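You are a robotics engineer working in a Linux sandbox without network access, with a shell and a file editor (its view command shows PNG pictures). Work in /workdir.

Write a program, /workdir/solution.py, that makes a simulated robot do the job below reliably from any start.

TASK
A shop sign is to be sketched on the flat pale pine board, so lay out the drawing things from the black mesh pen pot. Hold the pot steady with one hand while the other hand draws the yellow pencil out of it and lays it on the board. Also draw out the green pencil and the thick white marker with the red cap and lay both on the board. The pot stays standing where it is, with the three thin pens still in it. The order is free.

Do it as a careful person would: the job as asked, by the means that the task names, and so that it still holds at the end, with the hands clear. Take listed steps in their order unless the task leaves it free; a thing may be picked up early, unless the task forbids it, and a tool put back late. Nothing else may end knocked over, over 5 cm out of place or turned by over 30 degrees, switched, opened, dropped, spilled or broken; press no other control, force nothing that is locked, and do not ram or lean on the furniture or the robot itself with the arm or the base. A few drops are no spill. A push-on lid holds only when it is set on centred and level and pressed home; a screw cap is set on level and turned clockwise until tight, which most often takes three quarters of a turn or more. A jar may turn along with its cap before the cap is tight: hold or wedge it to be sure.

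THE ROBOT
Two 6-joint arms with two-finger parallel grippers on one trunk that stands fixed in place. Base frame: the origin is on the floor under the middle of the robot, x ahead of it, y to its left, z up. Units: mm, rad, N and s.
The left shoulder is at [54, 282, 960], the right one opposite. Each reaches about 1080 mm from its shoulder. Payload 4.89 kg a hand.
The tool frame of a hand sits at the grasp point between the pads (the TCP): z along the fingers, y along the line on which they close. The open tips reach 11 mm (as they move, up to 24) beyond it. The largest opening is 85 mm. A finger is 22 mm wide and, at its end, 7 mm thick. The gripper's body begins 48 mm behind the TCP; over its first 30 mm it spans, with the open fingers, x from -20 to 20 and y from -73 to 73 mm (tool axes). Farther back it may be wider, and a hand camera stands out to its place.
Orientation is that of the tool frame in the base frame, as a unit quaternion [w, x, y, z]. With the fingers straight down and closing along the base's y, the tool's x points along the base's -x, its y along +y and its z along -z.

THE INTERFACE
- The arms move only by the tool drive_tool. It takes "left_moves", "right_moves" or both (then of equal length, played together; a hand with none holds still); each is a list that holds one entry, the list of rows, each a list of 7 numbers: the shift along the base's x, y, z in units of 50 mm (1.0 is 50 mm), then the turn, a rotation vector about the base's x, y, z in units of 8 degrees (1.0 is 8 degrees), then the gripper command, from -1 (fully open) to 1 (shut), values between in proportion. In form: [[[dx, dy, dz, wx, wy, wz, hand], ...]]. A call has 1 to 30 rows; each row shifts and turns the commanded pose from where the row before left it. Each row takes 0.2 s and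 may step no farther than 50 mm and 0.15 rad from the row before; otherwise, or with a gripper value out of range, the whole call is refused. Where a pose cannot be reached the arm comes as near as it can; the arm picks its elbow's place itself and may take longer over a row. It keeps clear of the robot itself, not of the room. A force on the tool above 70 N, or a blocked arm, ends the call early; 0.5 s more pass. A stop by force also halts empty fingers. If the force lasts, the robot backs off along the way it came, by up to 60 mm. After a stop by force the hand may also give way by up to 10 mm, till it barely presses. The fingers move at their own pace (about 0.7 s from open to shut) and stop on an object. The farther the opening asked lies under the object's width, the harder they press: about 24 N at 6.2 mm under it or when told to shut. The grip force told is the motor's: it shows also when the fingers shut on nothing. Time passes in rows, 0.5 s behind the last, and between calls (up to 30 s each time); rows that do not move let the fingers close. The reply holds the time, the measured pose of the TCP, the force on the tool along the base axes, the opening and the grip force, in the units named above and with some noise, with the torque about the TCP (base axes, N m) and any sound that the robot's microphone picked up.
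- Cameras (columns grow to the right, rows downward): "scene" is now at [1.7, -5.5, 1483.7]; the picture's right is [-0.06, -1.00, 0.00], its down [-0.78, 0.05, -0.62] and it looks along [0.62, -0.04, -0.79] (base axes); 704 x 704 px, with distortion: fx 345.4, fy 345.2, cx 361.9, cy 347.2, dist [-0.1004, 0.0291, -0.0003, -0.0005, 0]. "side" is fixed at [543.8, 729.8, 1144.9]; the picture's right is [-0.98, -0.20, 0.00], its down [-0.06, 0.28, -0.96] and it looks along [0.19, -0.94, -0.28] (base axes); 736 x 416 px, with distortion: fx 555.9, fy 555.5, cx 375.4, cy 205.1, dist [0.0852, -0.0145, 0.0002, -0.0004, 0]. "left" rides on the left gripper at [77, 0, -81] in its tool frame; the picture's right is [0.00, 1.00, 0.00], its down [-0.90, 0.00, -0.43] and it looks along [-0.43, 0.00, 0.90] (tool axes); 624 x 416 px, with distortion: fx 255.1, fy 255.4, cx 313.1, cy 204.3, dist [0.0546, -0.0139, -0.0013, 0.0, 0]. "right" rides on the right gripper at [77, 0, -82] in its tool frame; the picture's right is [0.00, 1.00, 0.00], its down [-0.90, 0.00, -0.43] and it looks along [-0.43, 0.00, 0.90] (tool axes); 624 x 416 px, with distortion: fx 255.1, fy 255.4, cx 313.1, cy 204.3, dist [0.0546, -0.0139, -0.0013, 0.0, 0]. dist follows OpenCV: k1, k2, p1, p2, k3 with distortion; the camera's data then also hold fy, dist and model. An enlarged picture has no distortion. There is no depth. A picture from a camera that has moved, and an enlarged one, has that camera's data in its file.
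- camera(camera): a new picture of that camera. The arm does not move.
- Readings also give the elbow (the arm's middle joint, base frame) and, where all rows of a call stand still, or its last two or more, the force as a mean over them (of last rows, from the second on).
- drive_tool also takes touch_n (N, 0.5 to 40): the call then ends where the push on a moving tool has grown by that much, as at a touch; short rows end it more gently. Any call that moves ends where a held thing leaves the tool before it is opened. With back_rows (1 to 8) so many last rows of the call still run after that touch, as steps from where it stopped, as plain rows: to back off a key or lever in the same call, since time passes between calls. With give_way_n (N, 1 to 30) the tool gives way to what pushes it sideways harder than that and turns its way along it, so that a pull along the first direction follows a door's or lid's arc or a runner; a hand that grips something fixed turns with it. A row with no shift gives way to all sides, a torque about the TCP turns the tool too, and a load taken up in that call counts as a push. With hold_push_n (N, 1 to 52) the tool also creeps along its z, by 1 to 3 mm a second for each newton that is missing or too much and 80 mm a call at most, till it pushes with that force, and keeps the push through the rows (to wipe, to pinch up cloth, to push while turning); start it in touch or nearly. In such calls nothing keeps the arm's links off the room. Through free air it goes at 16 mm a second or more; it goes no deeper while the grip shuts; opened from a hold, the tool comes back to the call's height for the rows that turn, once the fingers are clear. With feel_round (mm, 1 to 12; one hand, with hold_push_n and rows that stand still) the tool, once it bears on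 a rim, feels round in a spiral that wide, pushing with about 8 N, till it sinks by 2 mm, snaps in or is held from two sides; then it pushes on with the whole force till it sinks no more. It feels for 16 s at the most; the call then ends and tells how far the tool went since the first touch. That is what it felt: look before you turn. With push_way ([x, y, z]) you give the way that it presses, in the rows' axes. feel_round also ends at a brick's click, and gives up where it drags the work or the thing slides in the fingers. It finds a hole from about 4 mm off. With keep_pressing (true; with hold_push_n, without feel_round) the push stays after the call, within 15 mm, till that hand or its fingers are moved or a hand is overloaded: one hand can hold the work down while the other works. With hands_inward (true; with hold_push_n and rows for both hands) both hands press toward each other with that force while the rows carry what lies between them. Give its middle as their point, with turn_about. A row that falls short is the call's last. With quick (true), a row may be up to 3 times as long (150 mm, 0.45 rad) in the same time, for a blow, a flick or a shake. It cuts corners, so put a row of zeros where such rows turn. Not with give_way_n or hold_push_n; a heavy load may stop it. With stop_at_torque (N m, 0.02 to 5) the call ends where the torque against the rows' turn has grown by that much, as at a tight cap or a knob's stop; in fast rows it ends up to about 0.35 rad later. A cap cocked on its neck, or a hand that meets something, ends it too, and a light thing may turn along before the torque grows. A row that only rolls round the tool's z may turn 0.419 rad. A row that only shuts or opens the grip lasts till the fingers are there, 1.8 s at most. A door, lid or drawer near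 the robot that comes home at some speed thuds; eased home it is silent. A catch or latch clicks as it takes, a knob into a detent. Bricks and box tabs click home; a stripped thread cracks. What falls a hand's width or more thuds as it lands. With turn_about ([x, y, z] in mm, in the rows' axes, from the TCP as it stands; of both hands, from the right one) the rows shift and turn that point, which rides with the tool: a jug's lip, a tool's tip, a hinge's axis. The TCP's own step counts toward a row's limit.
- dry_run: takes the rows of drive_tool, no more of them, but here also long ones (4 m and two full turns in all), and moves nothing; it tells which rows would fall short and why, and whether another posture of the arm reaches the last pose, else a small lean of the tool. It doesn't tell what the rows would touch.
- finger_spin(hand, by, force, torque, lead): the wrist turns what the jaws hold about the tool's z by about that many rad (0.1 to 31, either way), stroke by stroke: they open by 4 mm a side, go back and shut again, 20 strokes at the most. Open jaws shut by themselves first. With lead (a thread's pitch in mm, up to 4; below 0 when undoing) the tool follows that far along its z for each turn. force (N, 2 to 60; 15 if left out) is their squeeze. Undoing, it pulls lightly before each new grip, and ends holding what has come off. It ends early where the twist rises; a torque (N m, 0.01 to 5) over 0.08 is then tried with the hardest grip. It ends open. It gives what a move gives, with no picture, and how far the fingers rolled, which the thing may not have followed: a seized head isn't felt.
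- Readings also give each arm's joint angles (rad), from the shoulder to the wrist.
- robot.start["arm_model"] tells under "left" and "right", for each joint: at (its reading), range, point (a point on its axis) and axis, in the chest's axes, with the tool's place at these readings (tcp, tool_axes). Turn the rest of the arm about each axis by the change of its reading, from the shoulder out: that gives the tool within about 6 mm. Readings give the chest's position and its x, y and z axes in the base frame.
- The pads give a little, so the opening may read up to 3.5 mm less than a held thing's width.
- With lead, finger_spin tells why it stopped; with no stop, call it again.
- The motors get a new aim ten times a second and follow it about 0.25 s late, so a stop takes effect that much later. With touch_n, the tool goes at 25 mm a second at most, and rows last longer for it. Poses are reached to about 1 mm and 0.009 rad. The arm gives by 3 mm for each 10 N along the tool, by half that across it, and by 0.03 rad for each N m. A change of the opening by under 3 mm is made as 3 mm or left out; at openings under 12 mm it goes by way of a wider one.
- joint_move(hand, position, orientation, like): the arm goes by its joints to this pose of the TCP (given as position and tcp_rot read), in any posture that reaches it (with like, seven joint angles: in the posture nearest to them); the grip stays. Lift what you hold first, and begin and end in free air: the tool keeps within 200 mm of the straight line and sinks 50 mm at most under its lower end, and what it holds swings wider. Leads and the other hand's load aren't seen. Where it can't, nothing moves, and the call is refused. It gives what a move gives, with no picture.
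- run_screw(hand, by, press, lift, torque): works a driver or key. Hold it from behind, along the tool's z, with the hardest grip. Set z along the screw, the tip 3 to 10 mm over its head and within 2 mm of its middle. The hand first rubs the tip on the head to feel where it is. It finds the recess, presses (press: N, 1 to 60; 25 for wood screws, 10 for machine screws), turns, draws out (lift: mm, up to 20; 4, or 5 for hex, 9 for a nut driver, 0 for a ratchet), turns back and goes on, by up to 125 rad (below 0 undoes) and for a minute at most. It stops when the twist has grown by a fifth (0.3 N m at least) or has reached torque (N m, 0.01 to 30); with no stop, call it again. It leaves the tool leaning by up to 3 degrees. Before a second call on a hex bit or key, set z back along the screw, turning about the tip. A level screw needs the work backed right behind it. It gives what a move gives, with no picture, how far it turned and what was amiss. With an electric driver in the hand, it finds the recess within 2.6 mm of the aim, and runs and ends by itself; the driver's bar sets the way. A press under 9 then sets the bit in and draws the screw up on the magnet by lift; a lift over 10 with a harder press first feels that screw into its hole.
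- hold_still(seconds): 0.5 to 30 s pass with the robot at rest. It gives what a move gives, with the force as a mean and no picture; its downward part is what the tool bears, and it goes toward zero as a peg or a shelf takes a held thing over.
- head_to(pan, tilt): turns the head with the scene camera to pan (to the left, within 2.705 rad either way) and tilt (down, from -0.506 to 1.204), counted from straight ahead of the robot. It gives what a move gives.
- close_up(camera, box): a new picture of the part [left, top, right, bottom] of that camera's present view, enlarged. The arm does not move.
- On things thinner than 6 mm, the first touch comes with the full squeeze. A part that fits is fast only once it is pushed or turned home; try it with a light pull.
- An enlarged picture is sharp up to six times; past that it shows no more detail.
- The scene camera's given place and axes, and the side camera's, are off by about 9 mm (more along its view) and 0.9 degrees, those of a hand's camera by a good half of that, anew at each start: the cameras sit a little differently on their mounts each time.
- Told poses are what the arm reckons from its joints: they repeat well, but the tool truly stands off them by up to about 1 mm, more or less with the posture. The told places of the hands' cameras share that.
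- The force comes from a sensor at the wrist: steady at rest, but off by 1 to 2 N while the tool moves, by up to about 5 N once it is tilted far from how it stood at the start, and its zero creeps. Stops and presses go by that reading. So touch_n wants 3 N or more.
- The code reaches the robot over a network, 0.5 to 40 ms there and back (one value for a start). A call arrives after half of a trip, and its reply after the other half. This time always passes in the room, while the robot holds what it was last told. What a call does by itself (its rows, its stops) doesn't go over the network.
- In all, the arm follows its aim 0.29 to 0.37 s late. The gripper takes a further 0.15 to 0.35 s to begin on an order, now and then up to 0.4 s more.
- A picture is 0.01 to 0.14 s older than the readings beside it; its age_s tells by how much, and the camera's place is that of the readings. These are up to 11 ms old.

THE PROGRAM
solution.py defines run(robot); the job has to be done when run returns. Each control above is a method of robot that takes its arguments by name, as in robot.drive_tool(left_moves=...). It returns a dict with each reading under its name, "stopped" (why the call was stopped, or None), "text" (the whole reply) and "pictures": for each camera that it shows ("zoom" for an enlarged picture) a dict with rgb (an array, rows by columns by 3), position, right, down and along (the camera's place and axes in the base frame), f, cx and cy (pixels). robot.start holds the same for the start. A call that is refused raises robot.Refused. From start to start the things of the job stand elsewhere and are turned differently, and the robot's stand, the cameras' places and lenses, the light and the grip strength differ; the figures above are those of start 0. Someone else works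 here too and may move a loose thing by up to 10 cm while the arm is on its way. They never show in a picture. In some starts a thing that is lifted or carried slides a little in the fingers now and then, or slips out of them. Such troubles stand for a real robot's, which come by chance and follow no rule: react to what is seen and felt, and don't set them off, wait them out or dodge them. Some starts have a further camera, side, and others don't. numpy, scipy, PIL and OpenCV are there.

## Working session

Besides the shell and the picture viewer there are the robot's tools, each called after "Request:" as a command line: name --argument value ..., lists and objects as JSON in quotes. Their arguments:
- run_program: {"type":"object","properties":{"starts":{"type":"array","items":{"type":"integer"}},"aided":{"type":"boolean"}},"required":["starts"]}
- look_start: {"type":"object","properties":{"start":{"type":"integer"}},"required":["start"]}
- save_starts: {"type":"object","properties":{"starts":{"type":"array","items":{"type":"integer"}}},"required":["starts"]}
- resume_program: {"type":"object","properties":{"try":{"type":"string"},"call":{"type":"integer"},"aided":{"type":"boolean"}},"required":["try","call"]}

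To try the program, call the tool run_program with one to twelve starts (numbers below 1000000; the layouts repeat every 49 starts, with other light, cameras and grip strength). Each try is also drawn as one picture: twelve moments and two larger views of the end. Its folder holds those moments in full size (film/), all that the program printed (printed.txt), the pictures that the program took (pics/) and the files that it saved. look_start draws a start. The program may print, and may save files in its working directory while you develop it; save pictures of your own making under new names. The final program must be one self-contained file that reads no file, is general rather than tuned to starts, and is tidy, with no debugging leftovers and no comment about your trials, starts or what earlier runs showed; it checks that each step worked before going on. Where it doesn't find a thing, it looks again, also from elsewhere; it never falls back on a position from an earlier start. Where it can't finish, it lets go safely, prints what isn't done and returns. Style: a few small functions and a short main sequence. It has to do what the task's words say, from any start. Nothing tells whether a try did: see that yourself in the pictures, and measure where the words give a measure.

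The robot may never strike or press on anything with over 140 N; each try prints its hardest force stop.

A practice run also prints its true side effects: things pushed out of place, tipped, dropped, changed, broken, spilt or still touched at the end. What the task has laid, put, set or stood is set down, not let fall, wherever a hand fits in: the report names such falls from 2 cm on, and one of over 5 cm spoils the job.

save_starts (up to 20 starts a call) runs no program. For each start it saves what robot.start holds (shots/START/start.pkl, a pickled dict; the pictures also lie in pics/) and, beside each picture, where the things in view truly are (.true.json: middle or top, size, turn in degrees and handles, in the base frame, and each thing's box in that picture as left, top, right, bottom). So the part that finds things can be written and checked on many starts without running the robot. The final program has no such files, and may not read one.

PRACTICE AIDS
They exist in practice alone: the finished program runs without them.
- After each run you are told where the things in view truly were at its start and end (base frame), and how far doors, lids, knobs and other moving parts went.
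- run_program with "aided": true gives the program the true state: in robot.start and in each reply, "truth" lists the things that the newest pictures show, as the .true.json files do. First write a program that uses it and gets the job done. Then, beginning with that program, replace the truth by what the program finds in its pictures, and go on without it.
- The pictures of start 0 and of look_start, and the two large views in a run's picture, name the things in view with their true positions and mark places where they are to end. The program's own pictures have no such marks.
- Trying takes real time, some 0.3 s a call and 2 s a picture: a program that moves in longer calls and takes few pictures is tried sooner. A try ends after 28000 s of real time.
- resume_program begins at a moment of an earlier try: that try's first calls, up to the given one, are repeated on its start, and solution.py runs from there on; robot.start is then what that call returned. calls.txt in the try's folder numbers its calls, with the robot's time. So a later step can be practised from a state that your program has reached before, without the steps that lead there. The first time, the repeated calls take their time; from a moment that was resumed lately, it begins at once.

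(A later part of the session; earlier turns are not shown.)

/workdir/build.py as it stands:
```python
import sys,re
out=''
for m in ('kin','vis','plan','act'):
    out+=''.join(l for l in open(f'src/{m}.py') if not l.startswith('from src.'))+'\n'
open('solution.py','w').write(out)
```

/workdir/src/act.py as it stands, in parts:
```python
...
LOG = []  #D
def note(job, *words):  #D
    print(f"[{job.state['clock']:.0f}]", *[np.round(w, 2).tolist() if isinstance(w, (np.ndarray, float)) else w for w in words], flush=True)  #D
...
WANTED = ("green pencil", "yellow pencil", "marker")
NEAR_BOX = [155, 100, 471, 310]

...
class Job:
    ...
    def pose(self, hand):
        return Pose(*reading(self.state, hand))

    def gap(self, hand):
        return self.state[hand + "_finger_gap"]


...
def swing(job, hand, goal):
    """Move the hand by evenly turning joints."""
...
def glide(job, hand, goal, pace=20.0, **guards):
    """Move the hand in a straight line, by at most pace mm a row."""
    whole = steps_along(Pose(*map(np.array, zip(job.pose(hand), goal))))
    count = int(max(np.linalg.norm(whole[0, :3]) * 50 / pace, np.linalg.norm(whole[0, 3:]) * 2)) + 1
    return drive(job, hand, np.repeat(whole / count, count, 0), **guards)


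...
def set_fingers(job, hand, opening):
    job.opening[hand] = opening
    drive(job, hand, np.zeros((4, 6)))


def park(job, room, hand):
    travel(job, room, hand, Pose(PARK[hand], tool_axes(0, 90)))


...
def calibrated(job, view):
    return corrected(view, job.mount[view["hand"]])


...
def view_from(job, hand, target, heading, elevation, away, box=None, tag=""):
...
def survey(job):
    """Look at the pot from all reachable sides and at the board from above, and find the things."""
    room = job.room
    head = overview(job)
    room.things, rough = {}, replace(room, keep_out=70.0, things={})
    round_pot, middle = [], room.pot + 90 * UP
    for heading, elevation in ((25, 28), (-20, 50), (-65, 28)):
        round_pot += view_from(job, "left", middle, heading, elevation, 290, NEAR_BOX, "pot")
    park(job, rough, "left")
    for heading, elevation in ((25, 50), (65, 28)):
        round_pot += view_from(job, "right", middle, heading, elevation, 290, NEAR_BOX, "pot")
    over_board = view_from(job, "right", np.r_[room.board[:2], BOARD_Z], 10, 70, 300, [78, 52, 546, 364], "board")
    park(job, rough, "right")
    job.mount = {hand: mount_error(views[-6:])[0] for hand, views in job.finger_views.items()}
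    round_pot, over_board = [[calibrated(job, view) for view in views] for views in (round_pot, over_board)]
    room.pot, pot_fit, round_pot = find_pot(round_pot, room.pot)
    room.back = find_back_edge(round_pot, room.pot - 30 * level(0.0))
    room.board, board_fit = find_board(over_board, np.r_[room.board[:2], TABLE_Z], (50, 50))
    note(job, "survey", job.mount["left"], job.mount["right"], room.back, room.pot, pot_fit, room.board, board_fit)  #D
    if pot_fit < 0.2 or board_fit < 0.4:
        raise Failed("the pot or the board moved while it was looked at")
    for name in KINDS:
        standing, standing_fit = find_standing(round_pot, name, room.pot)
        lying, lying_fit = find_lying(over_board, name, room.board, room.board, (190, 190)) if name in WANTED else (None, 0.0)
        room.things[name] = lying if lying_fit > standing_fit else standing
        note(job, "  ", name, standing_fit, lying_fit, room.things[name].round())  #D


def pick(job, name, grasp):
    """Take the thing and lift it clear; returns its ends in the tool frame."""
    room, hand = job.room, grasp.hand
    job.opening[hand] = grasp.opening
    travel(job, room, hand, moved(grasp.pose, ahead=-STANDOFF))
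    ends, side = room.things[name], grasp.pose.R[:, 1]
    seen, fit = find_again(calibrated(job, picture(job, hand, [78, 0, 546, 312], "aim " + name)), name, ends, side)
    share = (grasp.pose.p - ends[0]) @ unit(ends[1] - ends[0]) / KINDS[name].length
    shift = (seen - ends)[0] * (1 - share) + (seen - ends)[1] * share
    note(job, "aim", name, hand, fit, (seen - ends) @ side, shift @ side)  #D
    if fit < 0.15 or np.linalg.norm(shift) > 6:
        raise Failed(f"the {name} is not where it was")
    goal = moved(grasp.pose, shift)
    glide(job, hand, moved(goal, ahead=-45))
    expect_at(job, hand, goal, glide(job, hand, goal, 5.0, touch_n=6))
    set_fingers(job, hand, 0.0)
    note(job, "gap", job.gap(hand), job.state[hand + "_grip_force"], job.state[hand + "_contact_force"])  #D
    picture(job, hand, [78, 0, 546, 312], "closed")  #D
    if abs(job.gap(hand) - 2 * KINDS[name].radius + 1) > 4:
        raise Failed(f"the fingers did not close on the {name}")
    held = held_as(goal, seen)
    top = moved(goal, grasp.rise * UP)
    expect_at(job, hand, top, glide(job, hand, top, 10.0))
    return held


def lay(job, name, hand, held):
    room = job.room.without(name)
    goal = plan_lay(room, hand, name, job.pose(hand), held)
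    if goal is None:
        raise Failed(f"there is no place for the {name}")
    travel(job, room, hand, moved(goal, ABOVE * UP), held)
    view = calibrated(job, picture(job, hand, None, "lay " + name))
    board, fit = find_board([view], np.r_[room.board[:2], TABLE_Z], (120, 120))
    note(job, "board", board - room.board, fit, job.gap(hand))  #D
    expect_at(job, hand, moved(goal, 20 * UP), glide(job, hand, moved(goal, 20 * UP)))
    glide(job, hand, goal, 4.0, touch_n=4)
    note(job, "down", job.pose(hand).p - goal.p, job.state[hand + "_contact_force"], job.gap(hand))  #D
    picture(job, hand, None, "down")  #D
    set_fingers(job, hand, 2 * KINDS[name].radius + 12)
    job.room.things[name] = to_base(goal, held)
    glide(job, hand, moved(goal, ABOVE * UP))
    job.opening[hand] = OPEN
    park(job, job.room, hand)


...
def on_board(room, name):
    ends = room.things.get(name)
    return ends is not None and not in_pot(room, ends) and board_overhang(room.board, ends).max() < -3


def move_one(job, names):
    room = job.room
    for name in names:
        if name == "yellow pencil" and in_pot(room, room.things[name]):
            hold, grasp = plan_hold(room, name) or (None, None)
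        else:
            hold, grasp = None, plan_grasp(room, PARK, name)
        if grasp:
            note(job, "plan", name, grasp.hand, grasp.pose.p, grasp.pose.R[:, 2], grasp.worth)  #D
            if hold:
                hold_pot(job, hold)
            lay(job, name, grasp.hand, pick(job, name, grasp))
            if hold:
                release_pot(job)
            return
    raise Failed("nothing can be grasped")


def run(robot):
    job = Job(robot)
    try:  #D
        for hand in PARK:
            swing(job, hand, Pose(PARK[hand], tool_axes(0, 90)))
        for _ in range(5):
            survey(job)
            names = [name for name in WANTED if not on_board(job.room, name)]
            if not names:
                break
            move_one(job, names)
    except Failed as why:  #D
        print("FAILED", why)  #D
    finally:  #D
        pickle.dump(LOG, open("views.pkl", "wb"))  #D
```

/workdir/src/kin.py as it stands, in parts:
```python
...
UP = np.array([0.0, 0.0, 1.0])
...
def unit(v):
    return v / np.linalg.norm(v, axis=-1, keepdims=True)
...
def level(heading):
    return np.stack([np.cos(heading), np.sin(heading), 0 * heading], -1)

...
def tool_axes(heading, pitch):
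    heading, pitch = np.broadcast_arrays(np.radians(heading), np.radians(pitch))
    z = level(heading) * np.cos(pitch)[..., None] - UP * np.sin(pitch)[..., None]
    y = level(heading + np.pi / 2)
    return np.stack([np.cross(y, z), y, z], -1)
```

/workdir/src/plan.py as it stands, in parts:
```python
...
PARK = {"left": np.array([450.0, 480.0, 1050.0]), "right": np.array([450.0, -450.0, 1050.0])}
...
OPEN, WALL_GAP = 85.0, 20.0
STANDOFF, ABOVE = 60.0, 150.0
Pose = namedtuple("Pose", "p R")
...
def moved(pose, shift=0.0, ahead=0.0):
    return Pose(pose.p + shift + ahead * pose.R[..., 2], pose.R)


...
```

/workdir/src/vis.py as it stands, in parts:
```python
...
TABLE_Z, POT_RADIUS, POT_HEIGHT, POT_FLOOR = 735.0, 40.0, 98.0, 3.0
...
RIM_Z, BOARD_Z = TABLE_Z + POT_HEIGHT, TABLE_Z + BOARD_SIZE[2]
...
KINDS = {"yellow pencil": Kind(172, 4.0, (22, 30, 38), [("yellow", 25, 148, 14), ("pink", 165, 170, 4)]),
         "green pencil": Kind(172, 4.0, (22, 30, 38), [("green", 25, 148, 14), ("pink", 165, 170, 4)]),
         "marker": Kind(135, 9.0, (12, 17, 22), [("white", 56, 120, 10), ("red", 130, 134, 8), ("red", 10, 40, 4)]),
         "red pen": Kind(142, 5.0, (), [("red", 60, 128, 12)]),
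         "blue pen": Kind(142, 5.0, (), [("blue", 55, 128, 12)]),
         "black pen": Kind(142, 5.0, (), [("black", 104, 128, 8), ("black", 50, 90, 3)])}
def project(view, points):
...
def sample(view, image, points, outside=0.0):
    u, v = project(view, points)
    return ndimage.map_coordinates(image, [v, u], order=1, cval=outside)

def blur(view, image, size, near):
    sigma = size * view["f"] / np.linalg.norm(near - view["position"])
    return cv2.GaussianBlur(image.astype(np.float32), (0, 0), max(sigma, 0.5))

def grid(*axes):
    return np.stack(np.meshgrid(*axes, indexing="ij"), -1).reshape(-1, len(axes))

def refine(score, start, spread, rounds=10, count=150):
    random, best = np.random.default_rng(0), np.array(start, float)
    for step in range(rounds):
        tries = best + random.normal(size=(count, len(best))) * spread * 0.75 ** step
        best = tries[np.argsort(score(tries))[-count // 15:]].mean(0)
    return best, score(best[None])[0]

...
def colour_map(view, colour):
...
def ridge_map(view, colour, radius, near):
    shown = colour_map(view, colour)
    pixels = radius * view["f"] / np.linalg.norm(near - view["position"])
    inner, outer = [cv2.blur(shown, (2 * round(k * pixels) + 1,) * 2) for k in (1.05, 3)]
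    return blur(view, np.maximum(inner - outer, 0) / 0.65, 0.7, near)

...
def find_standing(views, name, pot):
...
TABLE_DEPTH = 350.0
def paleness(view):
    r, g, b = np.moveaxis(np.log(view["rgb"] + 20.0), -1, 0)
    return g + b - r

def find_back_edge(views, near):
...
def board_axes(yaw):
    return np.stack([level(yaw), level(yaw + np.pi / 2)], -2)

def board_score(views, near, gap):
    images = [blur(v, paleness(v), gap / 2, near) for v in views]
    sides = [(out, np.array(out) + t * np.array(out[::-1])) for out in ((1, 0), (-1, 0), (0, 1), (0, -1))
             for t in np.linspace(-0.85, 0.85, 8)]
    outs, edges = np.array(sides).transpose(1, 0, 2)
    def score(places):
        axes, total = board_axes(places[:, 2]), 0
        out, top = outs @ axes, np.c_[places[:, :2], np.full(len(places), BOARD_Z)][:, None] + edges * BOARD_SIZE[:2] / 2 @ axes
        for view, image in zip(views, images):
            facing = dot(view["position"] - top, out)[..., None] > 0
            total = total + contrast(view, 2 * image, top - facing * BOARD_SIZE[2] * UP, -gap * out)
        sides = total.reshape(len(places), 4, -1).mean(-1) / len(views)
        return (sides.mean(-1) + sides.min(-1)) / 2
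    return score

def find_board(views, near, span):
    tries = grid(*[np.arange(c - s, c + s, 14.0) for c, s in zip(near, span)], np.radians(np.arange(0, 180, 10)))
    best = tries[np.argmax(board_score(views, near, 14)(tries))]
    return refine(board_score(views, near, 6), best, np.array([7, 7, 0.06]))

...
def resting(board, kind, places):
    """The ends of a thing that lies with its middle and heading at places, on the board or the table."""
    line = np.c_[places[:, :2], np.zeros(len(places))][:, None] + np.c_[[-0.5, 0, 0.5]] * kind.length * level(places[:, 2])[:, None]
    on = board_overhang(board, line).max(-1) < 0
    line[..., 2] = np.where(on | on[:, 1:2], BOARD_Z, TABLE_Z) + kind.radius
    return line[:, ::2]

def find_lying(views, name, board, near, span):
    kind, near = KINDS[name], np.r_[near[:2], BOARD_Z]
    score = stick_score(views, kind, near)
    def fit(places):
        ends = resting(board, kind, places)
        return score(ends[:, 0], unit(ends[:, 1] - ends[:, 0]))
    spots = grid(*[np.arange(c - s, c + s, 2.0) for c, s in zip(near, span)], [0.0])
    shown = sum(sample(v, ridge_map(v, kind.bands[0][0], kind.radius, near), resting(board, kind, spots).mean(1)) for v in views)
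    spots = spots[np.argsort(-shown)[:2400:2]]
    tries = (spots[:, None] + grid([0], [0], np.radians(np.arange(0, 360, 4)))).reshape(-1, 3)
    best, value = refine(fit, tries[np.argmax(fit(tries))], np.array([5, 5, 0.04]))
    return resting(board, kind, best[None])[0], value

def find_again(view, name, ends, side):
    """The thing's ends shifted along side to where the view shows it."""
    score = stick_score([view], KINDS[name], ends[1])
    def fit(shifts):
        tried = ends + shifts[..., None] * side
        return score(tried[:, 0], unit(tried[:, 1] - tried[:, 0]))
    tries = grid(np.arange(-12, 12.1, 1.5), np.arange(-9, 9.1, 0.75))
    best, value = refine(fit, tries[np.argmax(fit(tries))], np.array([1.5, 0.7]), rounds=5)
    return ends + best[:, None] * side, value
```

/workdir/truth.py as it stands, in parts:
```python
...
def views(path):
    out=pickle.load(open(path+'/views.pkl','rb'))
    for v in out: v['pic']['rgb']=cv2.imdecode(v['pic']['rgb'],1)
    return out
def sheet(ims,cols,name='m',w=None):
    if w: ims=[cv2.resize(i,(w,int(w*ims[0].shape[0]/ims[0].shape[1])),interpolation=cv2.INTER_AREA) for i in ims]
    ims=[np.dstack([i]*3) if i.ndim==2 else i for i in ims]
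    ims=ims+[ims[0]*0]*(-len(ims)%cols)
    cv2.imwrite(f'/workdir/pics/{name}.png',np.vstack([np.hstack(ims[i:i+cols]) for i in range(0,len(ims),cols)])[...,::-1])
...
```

View /workdir/runs/008_start0/film.png

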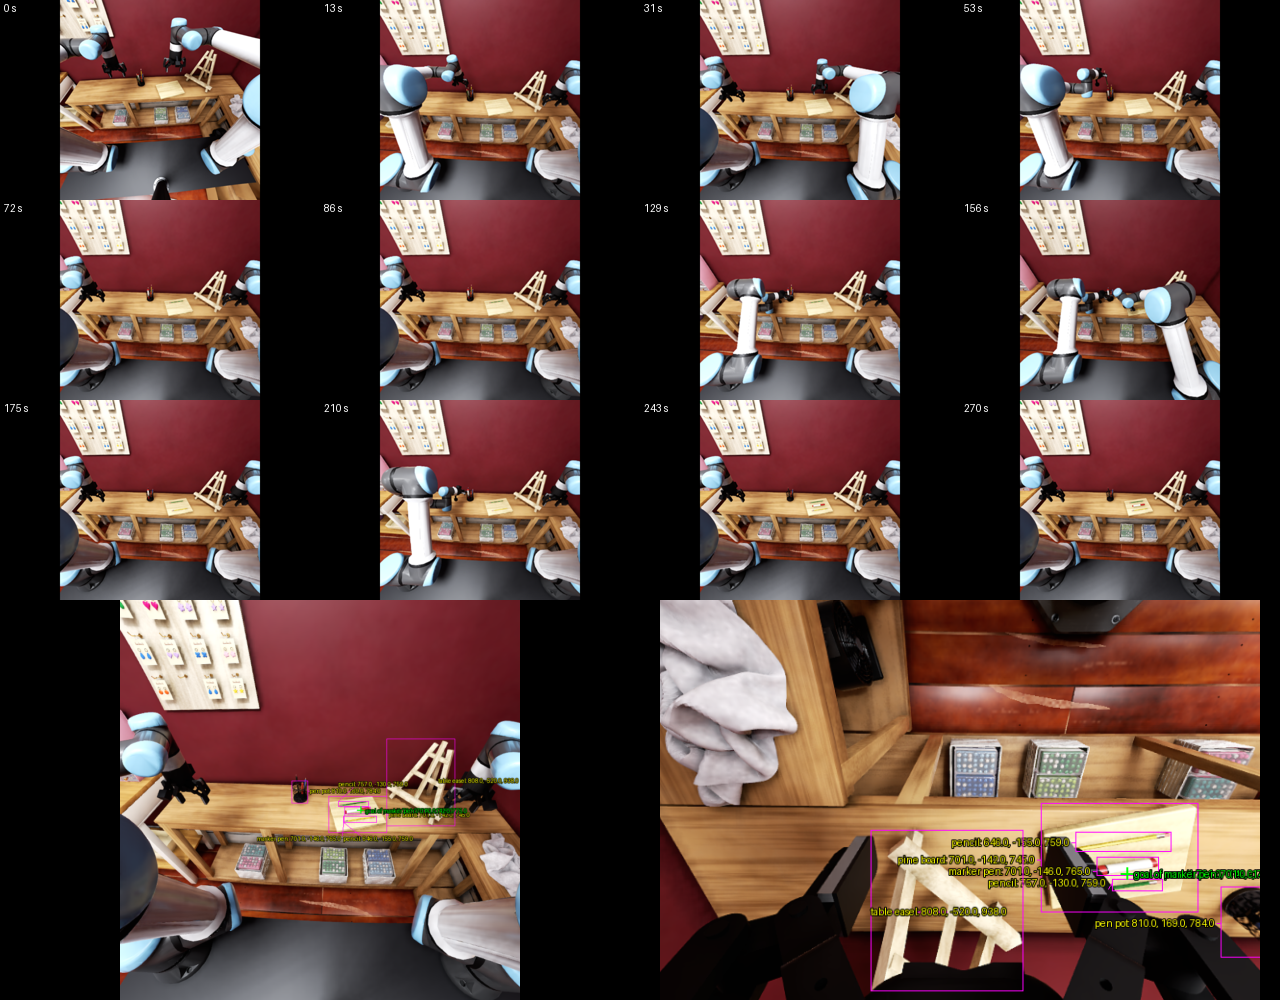

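```bash
cd /workdir && head -40 runs/008_start0/printed.txt | cut -c1-260; python3 -c "
from truth import *
V=views('runs/008_start0');print([v['tag'] for v in V])
sheet([cv2.resize(v['pic']['rgb'],(624,416)) for v in V if v['tag'].split()[0] in ('aim','closed','lay','down','hold')][:12],3,w=520)"
```

```text
[6] head 928.0 [812.0, 184.0, 735.0] 0.6331673 [709.71, -119.08, 1.82] 0.66536134
[34] survey [-8.02, -1.47, -0.42, 0.0] [1.36, -0.63, -6.77, -0.01] 928.63 [810.63, 168.79, 735.0] 0.4495681 [700.89, -145.11, 1.79] 0.8347552
[34]    yellow pencil 0.5 0.18190853 [[830.0, 160.0, 738.0], [849.0, 150.0, 909.0]]
[34]    green pencil 0.49 0.16569752 [[793.0, 178.0, 738.0], [772.0, 189.0, 908.0]]
[34]    marker 0.5 0.34145263 [[811.0, 188.0, 738.0], [813.0, 185.0, 873.0]]
[34]    red pen 0.37 0.0 [[793.0, 157.0, 738.0], [779.0, 149.0, 879.0]]
[34]    blue pen 0.55 0.0 [[814.0, 150.0, 738.0], [813.0, 134.0, 879.0]]
[34]    black pen 0.45 0.0 [[832.0, 180.0, 738.0], [840.0, 186.0, 880.0]]
[34] plan green pencil left [763.93, 190.99, 877.67] [0.83, -0.3, -0.47] 13.99
[41] aim green pencil left 0.57281584 [0.66, -1.59] -1.21
[48] gap 7.7 24.6 [1.2, 1.3, 1.4]
[58] board [33.51, -9.54, -1.48] 0.46567053 6.6
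[63] down [0.18, -0.27, 0.3] [0.7, 1.6, 1.0] 6.6
[73] head 928.0 [812.0, 184.0, 735.0] 0.63342565 [709.86, -119.04, 1.82] 0.6597345
[101] survey [-8.02, -1.4, -0.27, 0.01] [1.21, -0.68, -6.8, -0.01] 928.16 [810.16, 168.79, 735.0] 0.46154016 [700.63, -144.93, 1.79] 0.8348572
[101]    yellow pencil 0.54 0.17135173 [[828.0, 160.0, 738.0], [849.0, 150.0, 909.0]]
[101]    green pencil 0.17 0.6268204 [[777.0, -217.0, 759.0], [736.0, -49.0, 759.0]]
[101]    marker 0.53 0.34084794 [[811.0, 187.0, 738.0], [812.0, 185.0, 873.0]]
[101]    red pen 0.42 0.0 [[795.0, 157.0, 738.0], [780.0, 149.0, 879.0]]
[101]    blue pen 0.55 0.0 [[814.0, 150.0, 738.0], [813.0, 134.0, 879.0]]
[101]    black pen 0.45 0.0 [[832.0, 178.0, 738.0], [839.0, 187.0, 880.0]]
[101] plan yellow pencil right [836.69, 145.46, 896.34] [0.65, 0.41, -0.64] 12.74
[129] hold gap 79.1 23.1 [0.7, 2.9, 1.3]
[134] aim yellow pencil right 0.20510918 [0.0, -0.93] -0.86
[140] gap 7.7 23.9 [-1.1, -2.0, 0.8]
[145] route right 2 29.09
[151] board [3.9, -0.69, 0.03] 0.39867508 7.7
[156] down [-0.21, -0.07, 0.57] [0.0, 1.4, 1.9] 7.7
[175] head 928.0 [812.0, 184.0, 735.0] 0.65691745 [709.82, -119.03, 1.82] 0.65751994
[202] survey [-8.07, -1.28, -0.23, 0.0] [1.21, -0.65, -6.6, -0.0] 929.17 [811.17, 169.23, 735.0] 0.46786427 [700.88, -144.97, 1.79] 0.8356839
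[202]    yellow pencil 0.03 0.68136245 [[666.0, -241.0, 759.0], [627.0, -74.0, 759.0]]
[202]    green pencil 0.03 0.63039136 [[776.0, -217.0, 759.0], [737.0, -50.0, 759.0]]
[202]    marker 0.52 0.34116268 [[811.0, 187.0, 738.0], [813.0, 185.0, 873.0]]
[202]    red pen 0.42 0.0 [[796.0, 157.0, 738.0], [783.0, 147.0, 879.0]]
[202]    blue pen 0.56 0.0 [[814.0, 150.0, 738.0], [816.0, 134.0, 879.0]]
[202]    black pen 0.47 0.0 [[832.0, 178.0, 738.0], [840.0, 187.0, 879.0]]
[202] plan marker left [802.01, 191.03, 859.35] [0.74, -0.38, -0.56] 10.5
[210] aim marker left 0.51745963 [-1.32, -1.49] -1.47
[216] gap 16.8 23.7 [1.1, 1.2, 1.2]
[221] route left 2 30.31
['head', 'pot', 'pot', 'pot', 'pot', 'pot', 'board', 'aim green pencil', 'closed', 'lay green pencil', 'down', 'head', 'pot', 'pot', 'pot', 'pot', 'pot', 'board', 'hold', 'aim yellow pencil', 'closed', 'lay yellow pencil', 'down', 'head', 'pot', 'pot', 'pot', 'pot', 'pot', 'board', 'aim marker', 'closed', 'lay marker', 'down', 'head', 'pot', 'pot', 'pot', 'pot', 'pot', 'board']
```

View /workdir/pics/m.png

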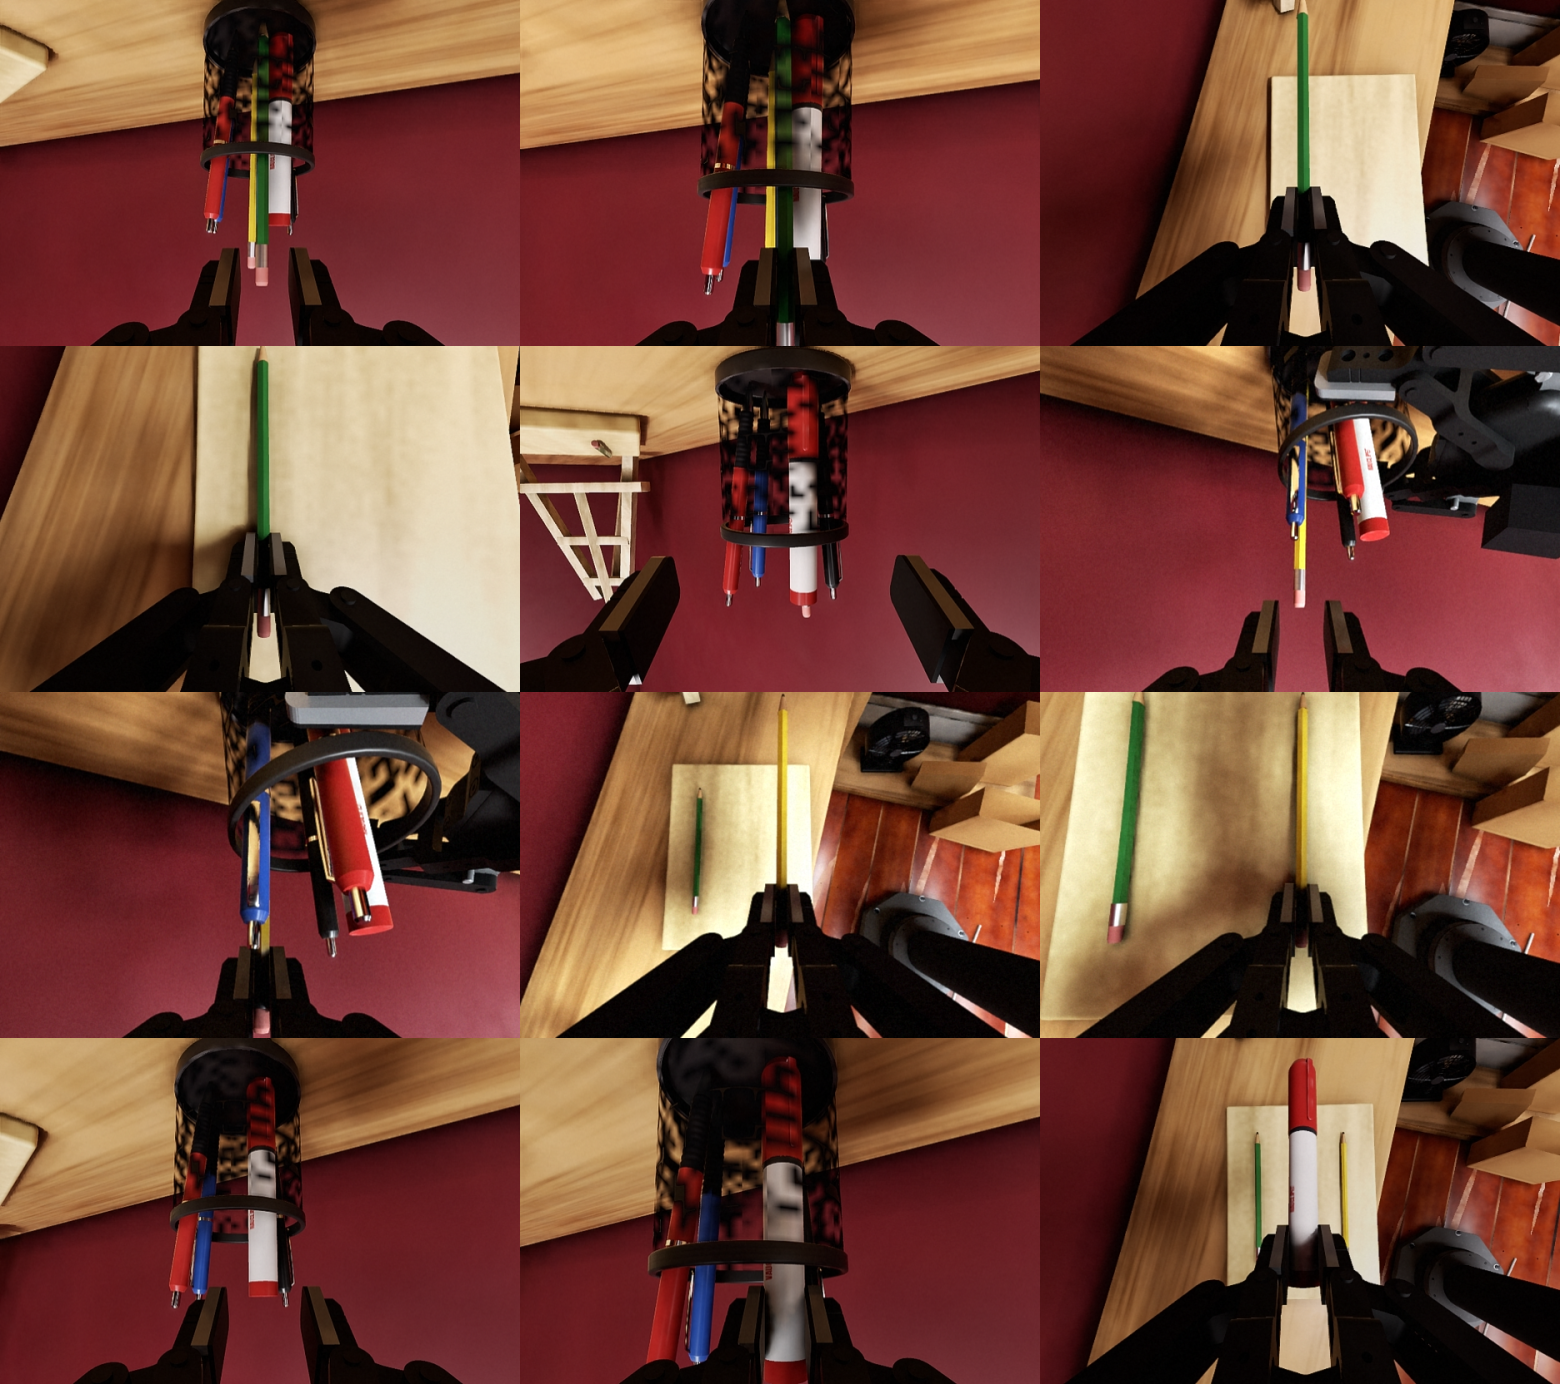

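```bash
cd /workdir && python3 - <<'E'
from truth import *
from src.vis import *
V=views('runs/008_start0');v=V[-1]['pic']
print(v['rgb'].shape)
near=np.array([700,-145,755.])
ims=[v['rgb'],(colour_map(v,'white')*255).astype('u1'),(ridge_map(v,'white',9,near)*255).clip(0,255).astype('u1'),(ridge_map(v,'red',9,near)*255).clip(0,255).astype('u1')]
sheet(ims,2)
for P in ([701,-146,772],[690,-100,755],[720,-60,755]):
    u=project(v,np.array(P,float));print(v['rgb'][int(u[1]),int(u[0])])
E
```

```text
(414, 624, 3)
[255 255 255]
[255 254 254]
[249 252 211]
```

View /workdir/pics/m.png

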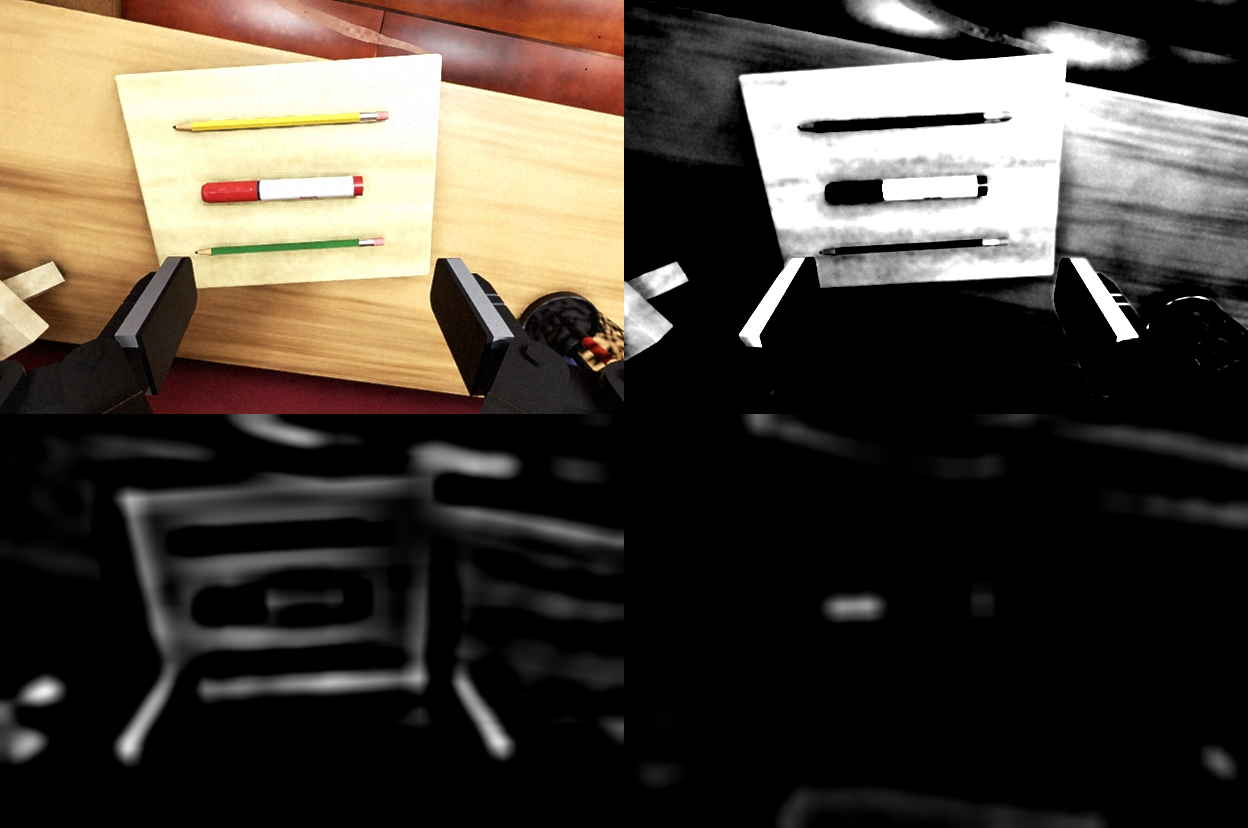

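```bash
cd /workdir && python3 - <<'E'
v=open('src/vis.py').read()
v=v.replace('[("white", 56, 120, 10), ("red", 130, 134, 8), ("red", 10, 40, 4)]','[("red", 8, 42, 4), ("white", 56, 120, 10), ("red", 130, 134, 8)]')
a=v.index('def find_lying');b=v.index('def find_again')
v=v[:a]+'''def find_lying(view, name, board, low, high):
    """The ends of the thing where it lies between the corners low and high, and how well that fits the view."""
    kind, near = KINDS[name], np.r_[(low + high) / 2, BOARD_Z]
    colour, first, last, _ = kind.bands[0]
    maps = [ridge_map(view, colour, kind.radius, near)]
    maps += [1 / 3 + 2 / 3 * blur(view, colour_map(view, band[0]), 1.5, near) for band in kind.bands[1:]]
    def fit(places):
        foot, top = np.moveaxis(resting(board, kind, places), 1, 0)[:, :, None]
        return np.prod([sample(view, shown, foot + np.linspace(*band[1:])[:, None] * unit(top - foot)).mean(-1)
                        for band, shown in zip(kind.bands, maps)], 0)
    spots = grid(*[np.arange(*span, 2.0) for span in zip(low, high)], [0.0])
    spots = spots[np.argsort(-sample(view, maps[0], resting(board, kind, spots).mean(1)))[:2400:2]]
    headings = np.radians(np.arange(0, 360, 4))
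    tries = (spots[:, None] + (kind.length - first - last) / 2 * level(headings) + headings[:, None] * UP).reshape(-1, 3)
    best, value = refine(fit, tries[np.argmax(fit(tries))], np.array([4, 4, 0.04]))
    return resting(board, kind, best[None])[0], value

'''+v[b:]
v=v.replace('''    return g + b - r
''','''    return np.where(view["rgb"].max(-1) < 55, np.nan, g + b - r)
''')
v=v.replace('''    images = [blur(v, paleness(v), gap / 2, near) for v in views]
''','''    images = [blur(v, paleness(v), gap / 2, near) for v in views]
''')
open('src/vis.py','w').write(v)
E
python3 - <<'E'
from truth import *
from src.vis import *
import time
V=views('/workdir/runs/008_start0');B=np.array([701,-145,1.79])
for v in V:
    if v['tag'] in('board','head'):
        t=time.time();print(v['tag'],[(lambda e,s:(e.mean(0).round().tolist(),round(float(s),2)))(*find_lying(v['pic'],n,B,np.array([578,-450]),np.array([928,450]))) for n in ('yellow pencil','green pencil','marker')],time.time()-t)
    if v['tag'][:3] in ('lay','boa','hea'):
        print(v['tag'],find_board([v['pic']],np.r_[B[:2],735],(120,120)))
E
```

```text
head [([947.0, 193.0, 739.0], 0.07), ([899.0, 229.0, 739.0], 0.32), ([937.0, 224.0, 744.0], 0.07)] 0.9417555332183838
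head (array([ 709.63746058, -119.09513311,    1.8210086 ]), np.float32(0.668142))
board [([802.0, 185.0, 739.0], 0.01), ([822.0, 240.0, 739.0], 0.08), ([597.0, 50.0, 744.0], 0.06)] 0.752753734588623
board (array([ 698.21678475, -143.18978786,    1.79702038]), np.float32(0.63525))
lay green pencil (array([ 7.40025022e+02, -1.71629839e+02,  2.06334725e-01]), np.float32(0.20819819))
head [([948.0, 192.0, 739.0], 0.07), ([761.0, -109.0, 759.0], 0.41), ([871.0, 218.0, 744.0], 0.12)] 0.7418322563171387
head (array([ 709.885945  , -119.04990964,    1.82165517]), np.float32(0.6630472))
board [([584.0, -300.0, 739.0], 0.0), ([754.0, -133.0, 759.0], 0.64), ([598.0, 61.0, 744.0], 0.06)] 0.7495107650756836
board (array([ 698.16626188, -142.90966367,    1.79614686]), np.float32(0.63594496))
lay yellow pencil (array([ 699.3283249 , -139.06035491,    1.82665213]), np.float32(0.29933468))
head [([653.0, -136.0, 759.0], 0.34), ([761.0, -109.0, 759.0], 0.41), ([871.0, 218.0, 744.0], 0.12)] 0.7933192253112793
head (array([ 709.82123558, -119.03464825,    1.82394747]), np.float32(0.6580968))
board [([646.0, -157.0, 759.0], 0.72), ([754.0, -133.0, 759.0], 0.66), ([598.0, 59.0, 744.0], 0.06)] 0.8392989635467529
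board (array([ 698.38175609, -143.10677522,    1.79882641]), np.float32(0.6321751))
lay marker (array([ 746.52188968, -197.56461404,    2.51987165]), np.float32(0.159738))
head [([653.0, -136.0, 759.0], 0.33), ([761.0, -109.0, 759.0], 0.42), ([706.0, -126.0, 764.0], 0.26)] 0.7889587879180908
head (array([ 709.82890166, -119.06224663,    1.82157417]), np.float32(0.6618615))
board [([646.0, -157.0, 759.0], 0.68), ([754.0, -134.0, 759.0], 0.6), ([702.0, -147.0, 764.0], 0.44)] 0.7622199058532715
board (array([ 698.72642228, -143.27399485,    1.79616724]), np.float32(0.6394542))
```

```bash
cd /workdir && python3 - <<'E'
from truth import *
from src.vis import *
import src.vis as vis
V=views('/workdir/runs/008_start0');B=np.array([701,-143,1.815]);near=np.r_[B[:2],735]
ims=[]
for v in V:
    if v['tag'][:3] in ('lay',):
        p=v['pic']
        print(board_score([p],near,14)(B[None]),refine(board_score([p],near,6),B,np.array([7,7,.06])))
        im=p['rgb'].copy()
        for c in grid([-1,1],[-1,1]):
            u=project(p,np.r_[B[:2],755]+c*[130,100]@board_axes(B[2]));cv2.circle(im,(int(u[0]),int(u[1])),4,(0,0,255),-1)
        b=blur(p,paleness(p),7,near);b=np.nan_to_num((b-3.5)*110).clip(0,255).astype('u1')
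        ims+=[im,b]
sheet(ims,2,w=500)
E
```

```text
[0.11246572] (array([ 695.96536352, -153.51768955,    1.87275001]), np.float32(0.1661467))
[0.23338808] (array([ 699.28775343, -138.9435751 ,    1.82672577]), np.float32(0.29932597))
[0.06174608] (array([ 698.42645862, -148.48768627,    1.84151494]), np.float32(0.28782517))
```

View /workdir/pics/m.png

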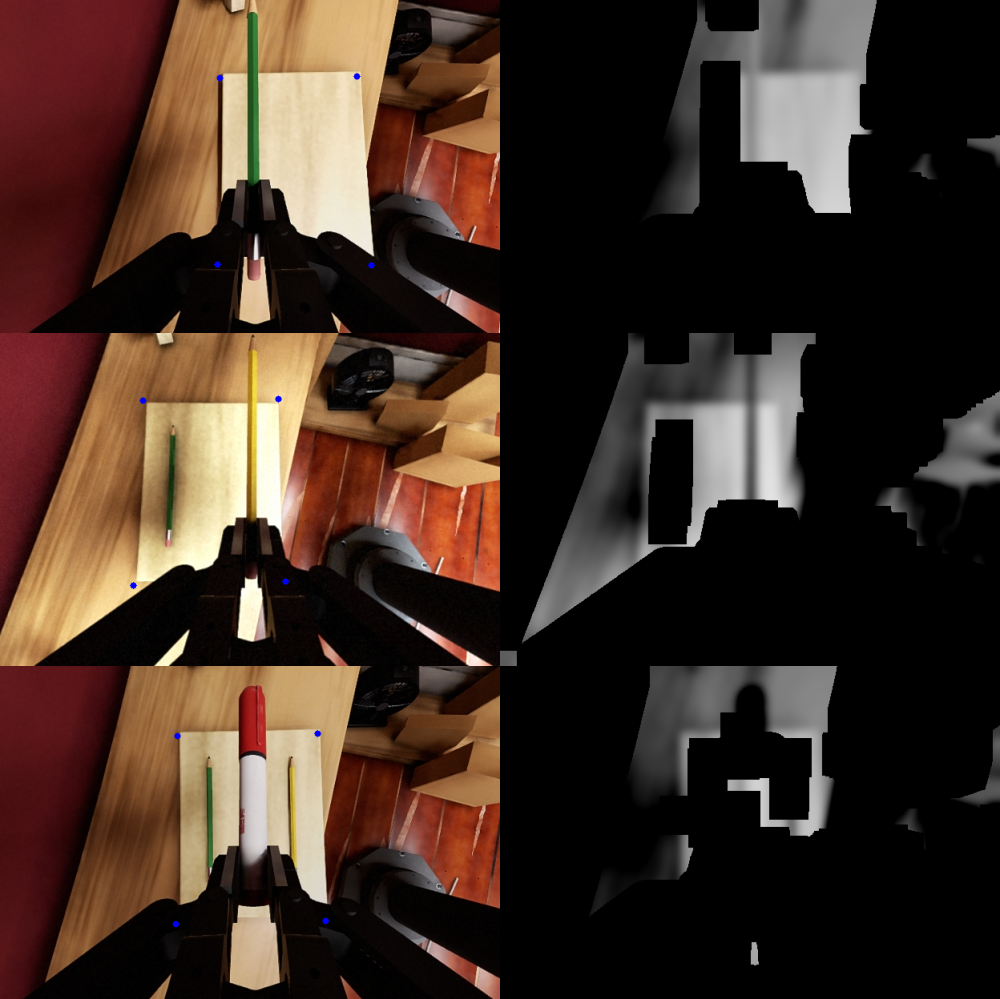

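```bash
cd /workdir && python3 - <<'E'
v=open('src/vis.py').read()
v=v.replace('''    return np.where(view["rgb"].max(-1) < 55, np.nan, g + b - r)
''','''    return g + b - r
''')
open('src/vis.py','w').write(v)
E
python3 - <<'E'
from truth import *
from src.vis import *
V=views('/workdir/runs/008_start0');B=np.array([701,-143,1.815]);near=np.r_[B[:2],735]
for v in V:
    if v['tag'][:3] in ('lay',):
        p=dict(v['pic']);p['rgb']=p['rgb'][:260]
        print(board_score([p],near,14)(B[None]),refine(board_score([p],near,6),B,np.array([7,7,.06])),find_board([p],near,(120,120)))
E
python3 - <<'E'
a=open('/workdir/src/act.py').read()
i=a.index('    for name in KINDS:\n        standing');j=a.index('def pick')
a=a[:i]+'''    table = np.array([[room.back - TABLE_DEPTH, -600], [room.back, 700]])
    around = lambda middle, span: np.clip([middle[:2] - span, middle[:2] + span], *table)
    for name in KINDS:
        standing, standing_fit = find_standing(round_pot, name, room.pot)
        lying, lying_fit = find_lying(over_board[0], name, room.board, *around(room.board, 180)) if name in WANTED else (None, 0.0)
        note(job, "  ", name, standing_fit, lying_fit, (lying if lying_fit > standing_fit else standing).round())  #D
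        if name in WANTED and max(standing_fit, lying_fit) < 0.25:
            lying, lying_fit = find_lying(head, name, room.board, *table)
            note(job, "   head", name, lying_fit, lying.round())  #D
            hand = "left" if lying[:, 1].mean() > 0 else "right"
            views = view_from(job, hand, lying.mean(0), 0, 70, 300, WIDE_BOX, "lying")
            park(job, replace(room, keep_out=70.0), hand)
            lying, lying_fit = find_lying(calibrated(job, views[0]), name, room.board, *around(lying.mean(0), 120))
            note(job, "   near", name, lying_fit, lying.round())  #D
        if max(standing_fit, lying_fit) >= (0.25 if name in WANTED else 0.1):
            room.things[name] = lying if lying_fit > standing_fit else standing


'''+a[j:]
a=a.replace('[78, 52, 546, 364]','WIDE_BOX').replace('NEAR_BOX = [155, 100, 471, 310]','NEAR_BOX, WIDE_BOX = [155, 100, 471, 310], [78, 52, 546, 364]')
a=a.replace('''    board, fit = find_board([view], np.r_[room.board[:2], TABLE_Z], (120, 120))
''','''    board, fit = find_board([dict(view, rgb=view["rgb"][:260])], np.r_[room.board[:2], TABLE_Z], (120, 120))
''')
i=a.index('def run(robot)')
a=a[:i]+'''def withdraw(job, hand):
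    """Let go, back off along the fingers and park."""
    if np.linalg.norm(job.pose(hand).p - PARK[hand]) > 10:
        set_fingers(job, hand, min(job.gap(hand) + 12, OPEN))
        glide(job, hand, moved(job.pose(hand), ahead=-STANDOFF), 10.0)
        job.opening[hand] = OPEN
        park(job, replace(job.room, keep_out=30.0), hand)


def run(robot):
    job = Job(robot)
    try:  #D
        for hand in PARK:
            swing(job, hand, Pose(PARK[hand], tool_axes(0, 90)))
        for _ in range(8):
            try:
                survey(job)
                names = [name for name in WANTED if not on_board(job.room, name)]
                if not names:
                    break
                move_one(job, names)
            except Failed as why:
                print("Trying again:", why)
                for hand in ("right", "left"):
                    withdraw(job, hand)
    finally:  #D
        pickle.dump(LOG, open("views.pkl", "wb"))  #D
        print("\\n" * 1500 + "END", job.state["clock"])  #D
'''
a=a.replace('''    for name in names:
        if name ==''','''    for name in [name for name in names if name in room.things]:
        if name ==''')
open('/workdir/src/act.py','w').write(a)
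E
cd /workdir && python3 build.py && python3 -c "import solution"
```

```text
[0.26423728] (array([ 700.74266438, -154.54395832,    1.79898476]), np.float32(0.281384)) (array([ 723.13028075, -241.56192706,    1.85702497]), np.float32(0.3888789))
[0.29391783] (array([ 699.53164817, -138.64845145,    1.8237277 ]), np.float32(0.28333384)) (array([ 6.85196093e+02, -1.80218396e+02,  3.49611348e-01]), np.float32(0.2858395))
[0.2869325] (array([ 698.18106267, -151.20808175,    1.86469612]), np.float32(0.2953327)) (array([ 7.33043733e+02, -1.75893066e+02,  2.97343723e-01]), np.float32(0.34964857))
```

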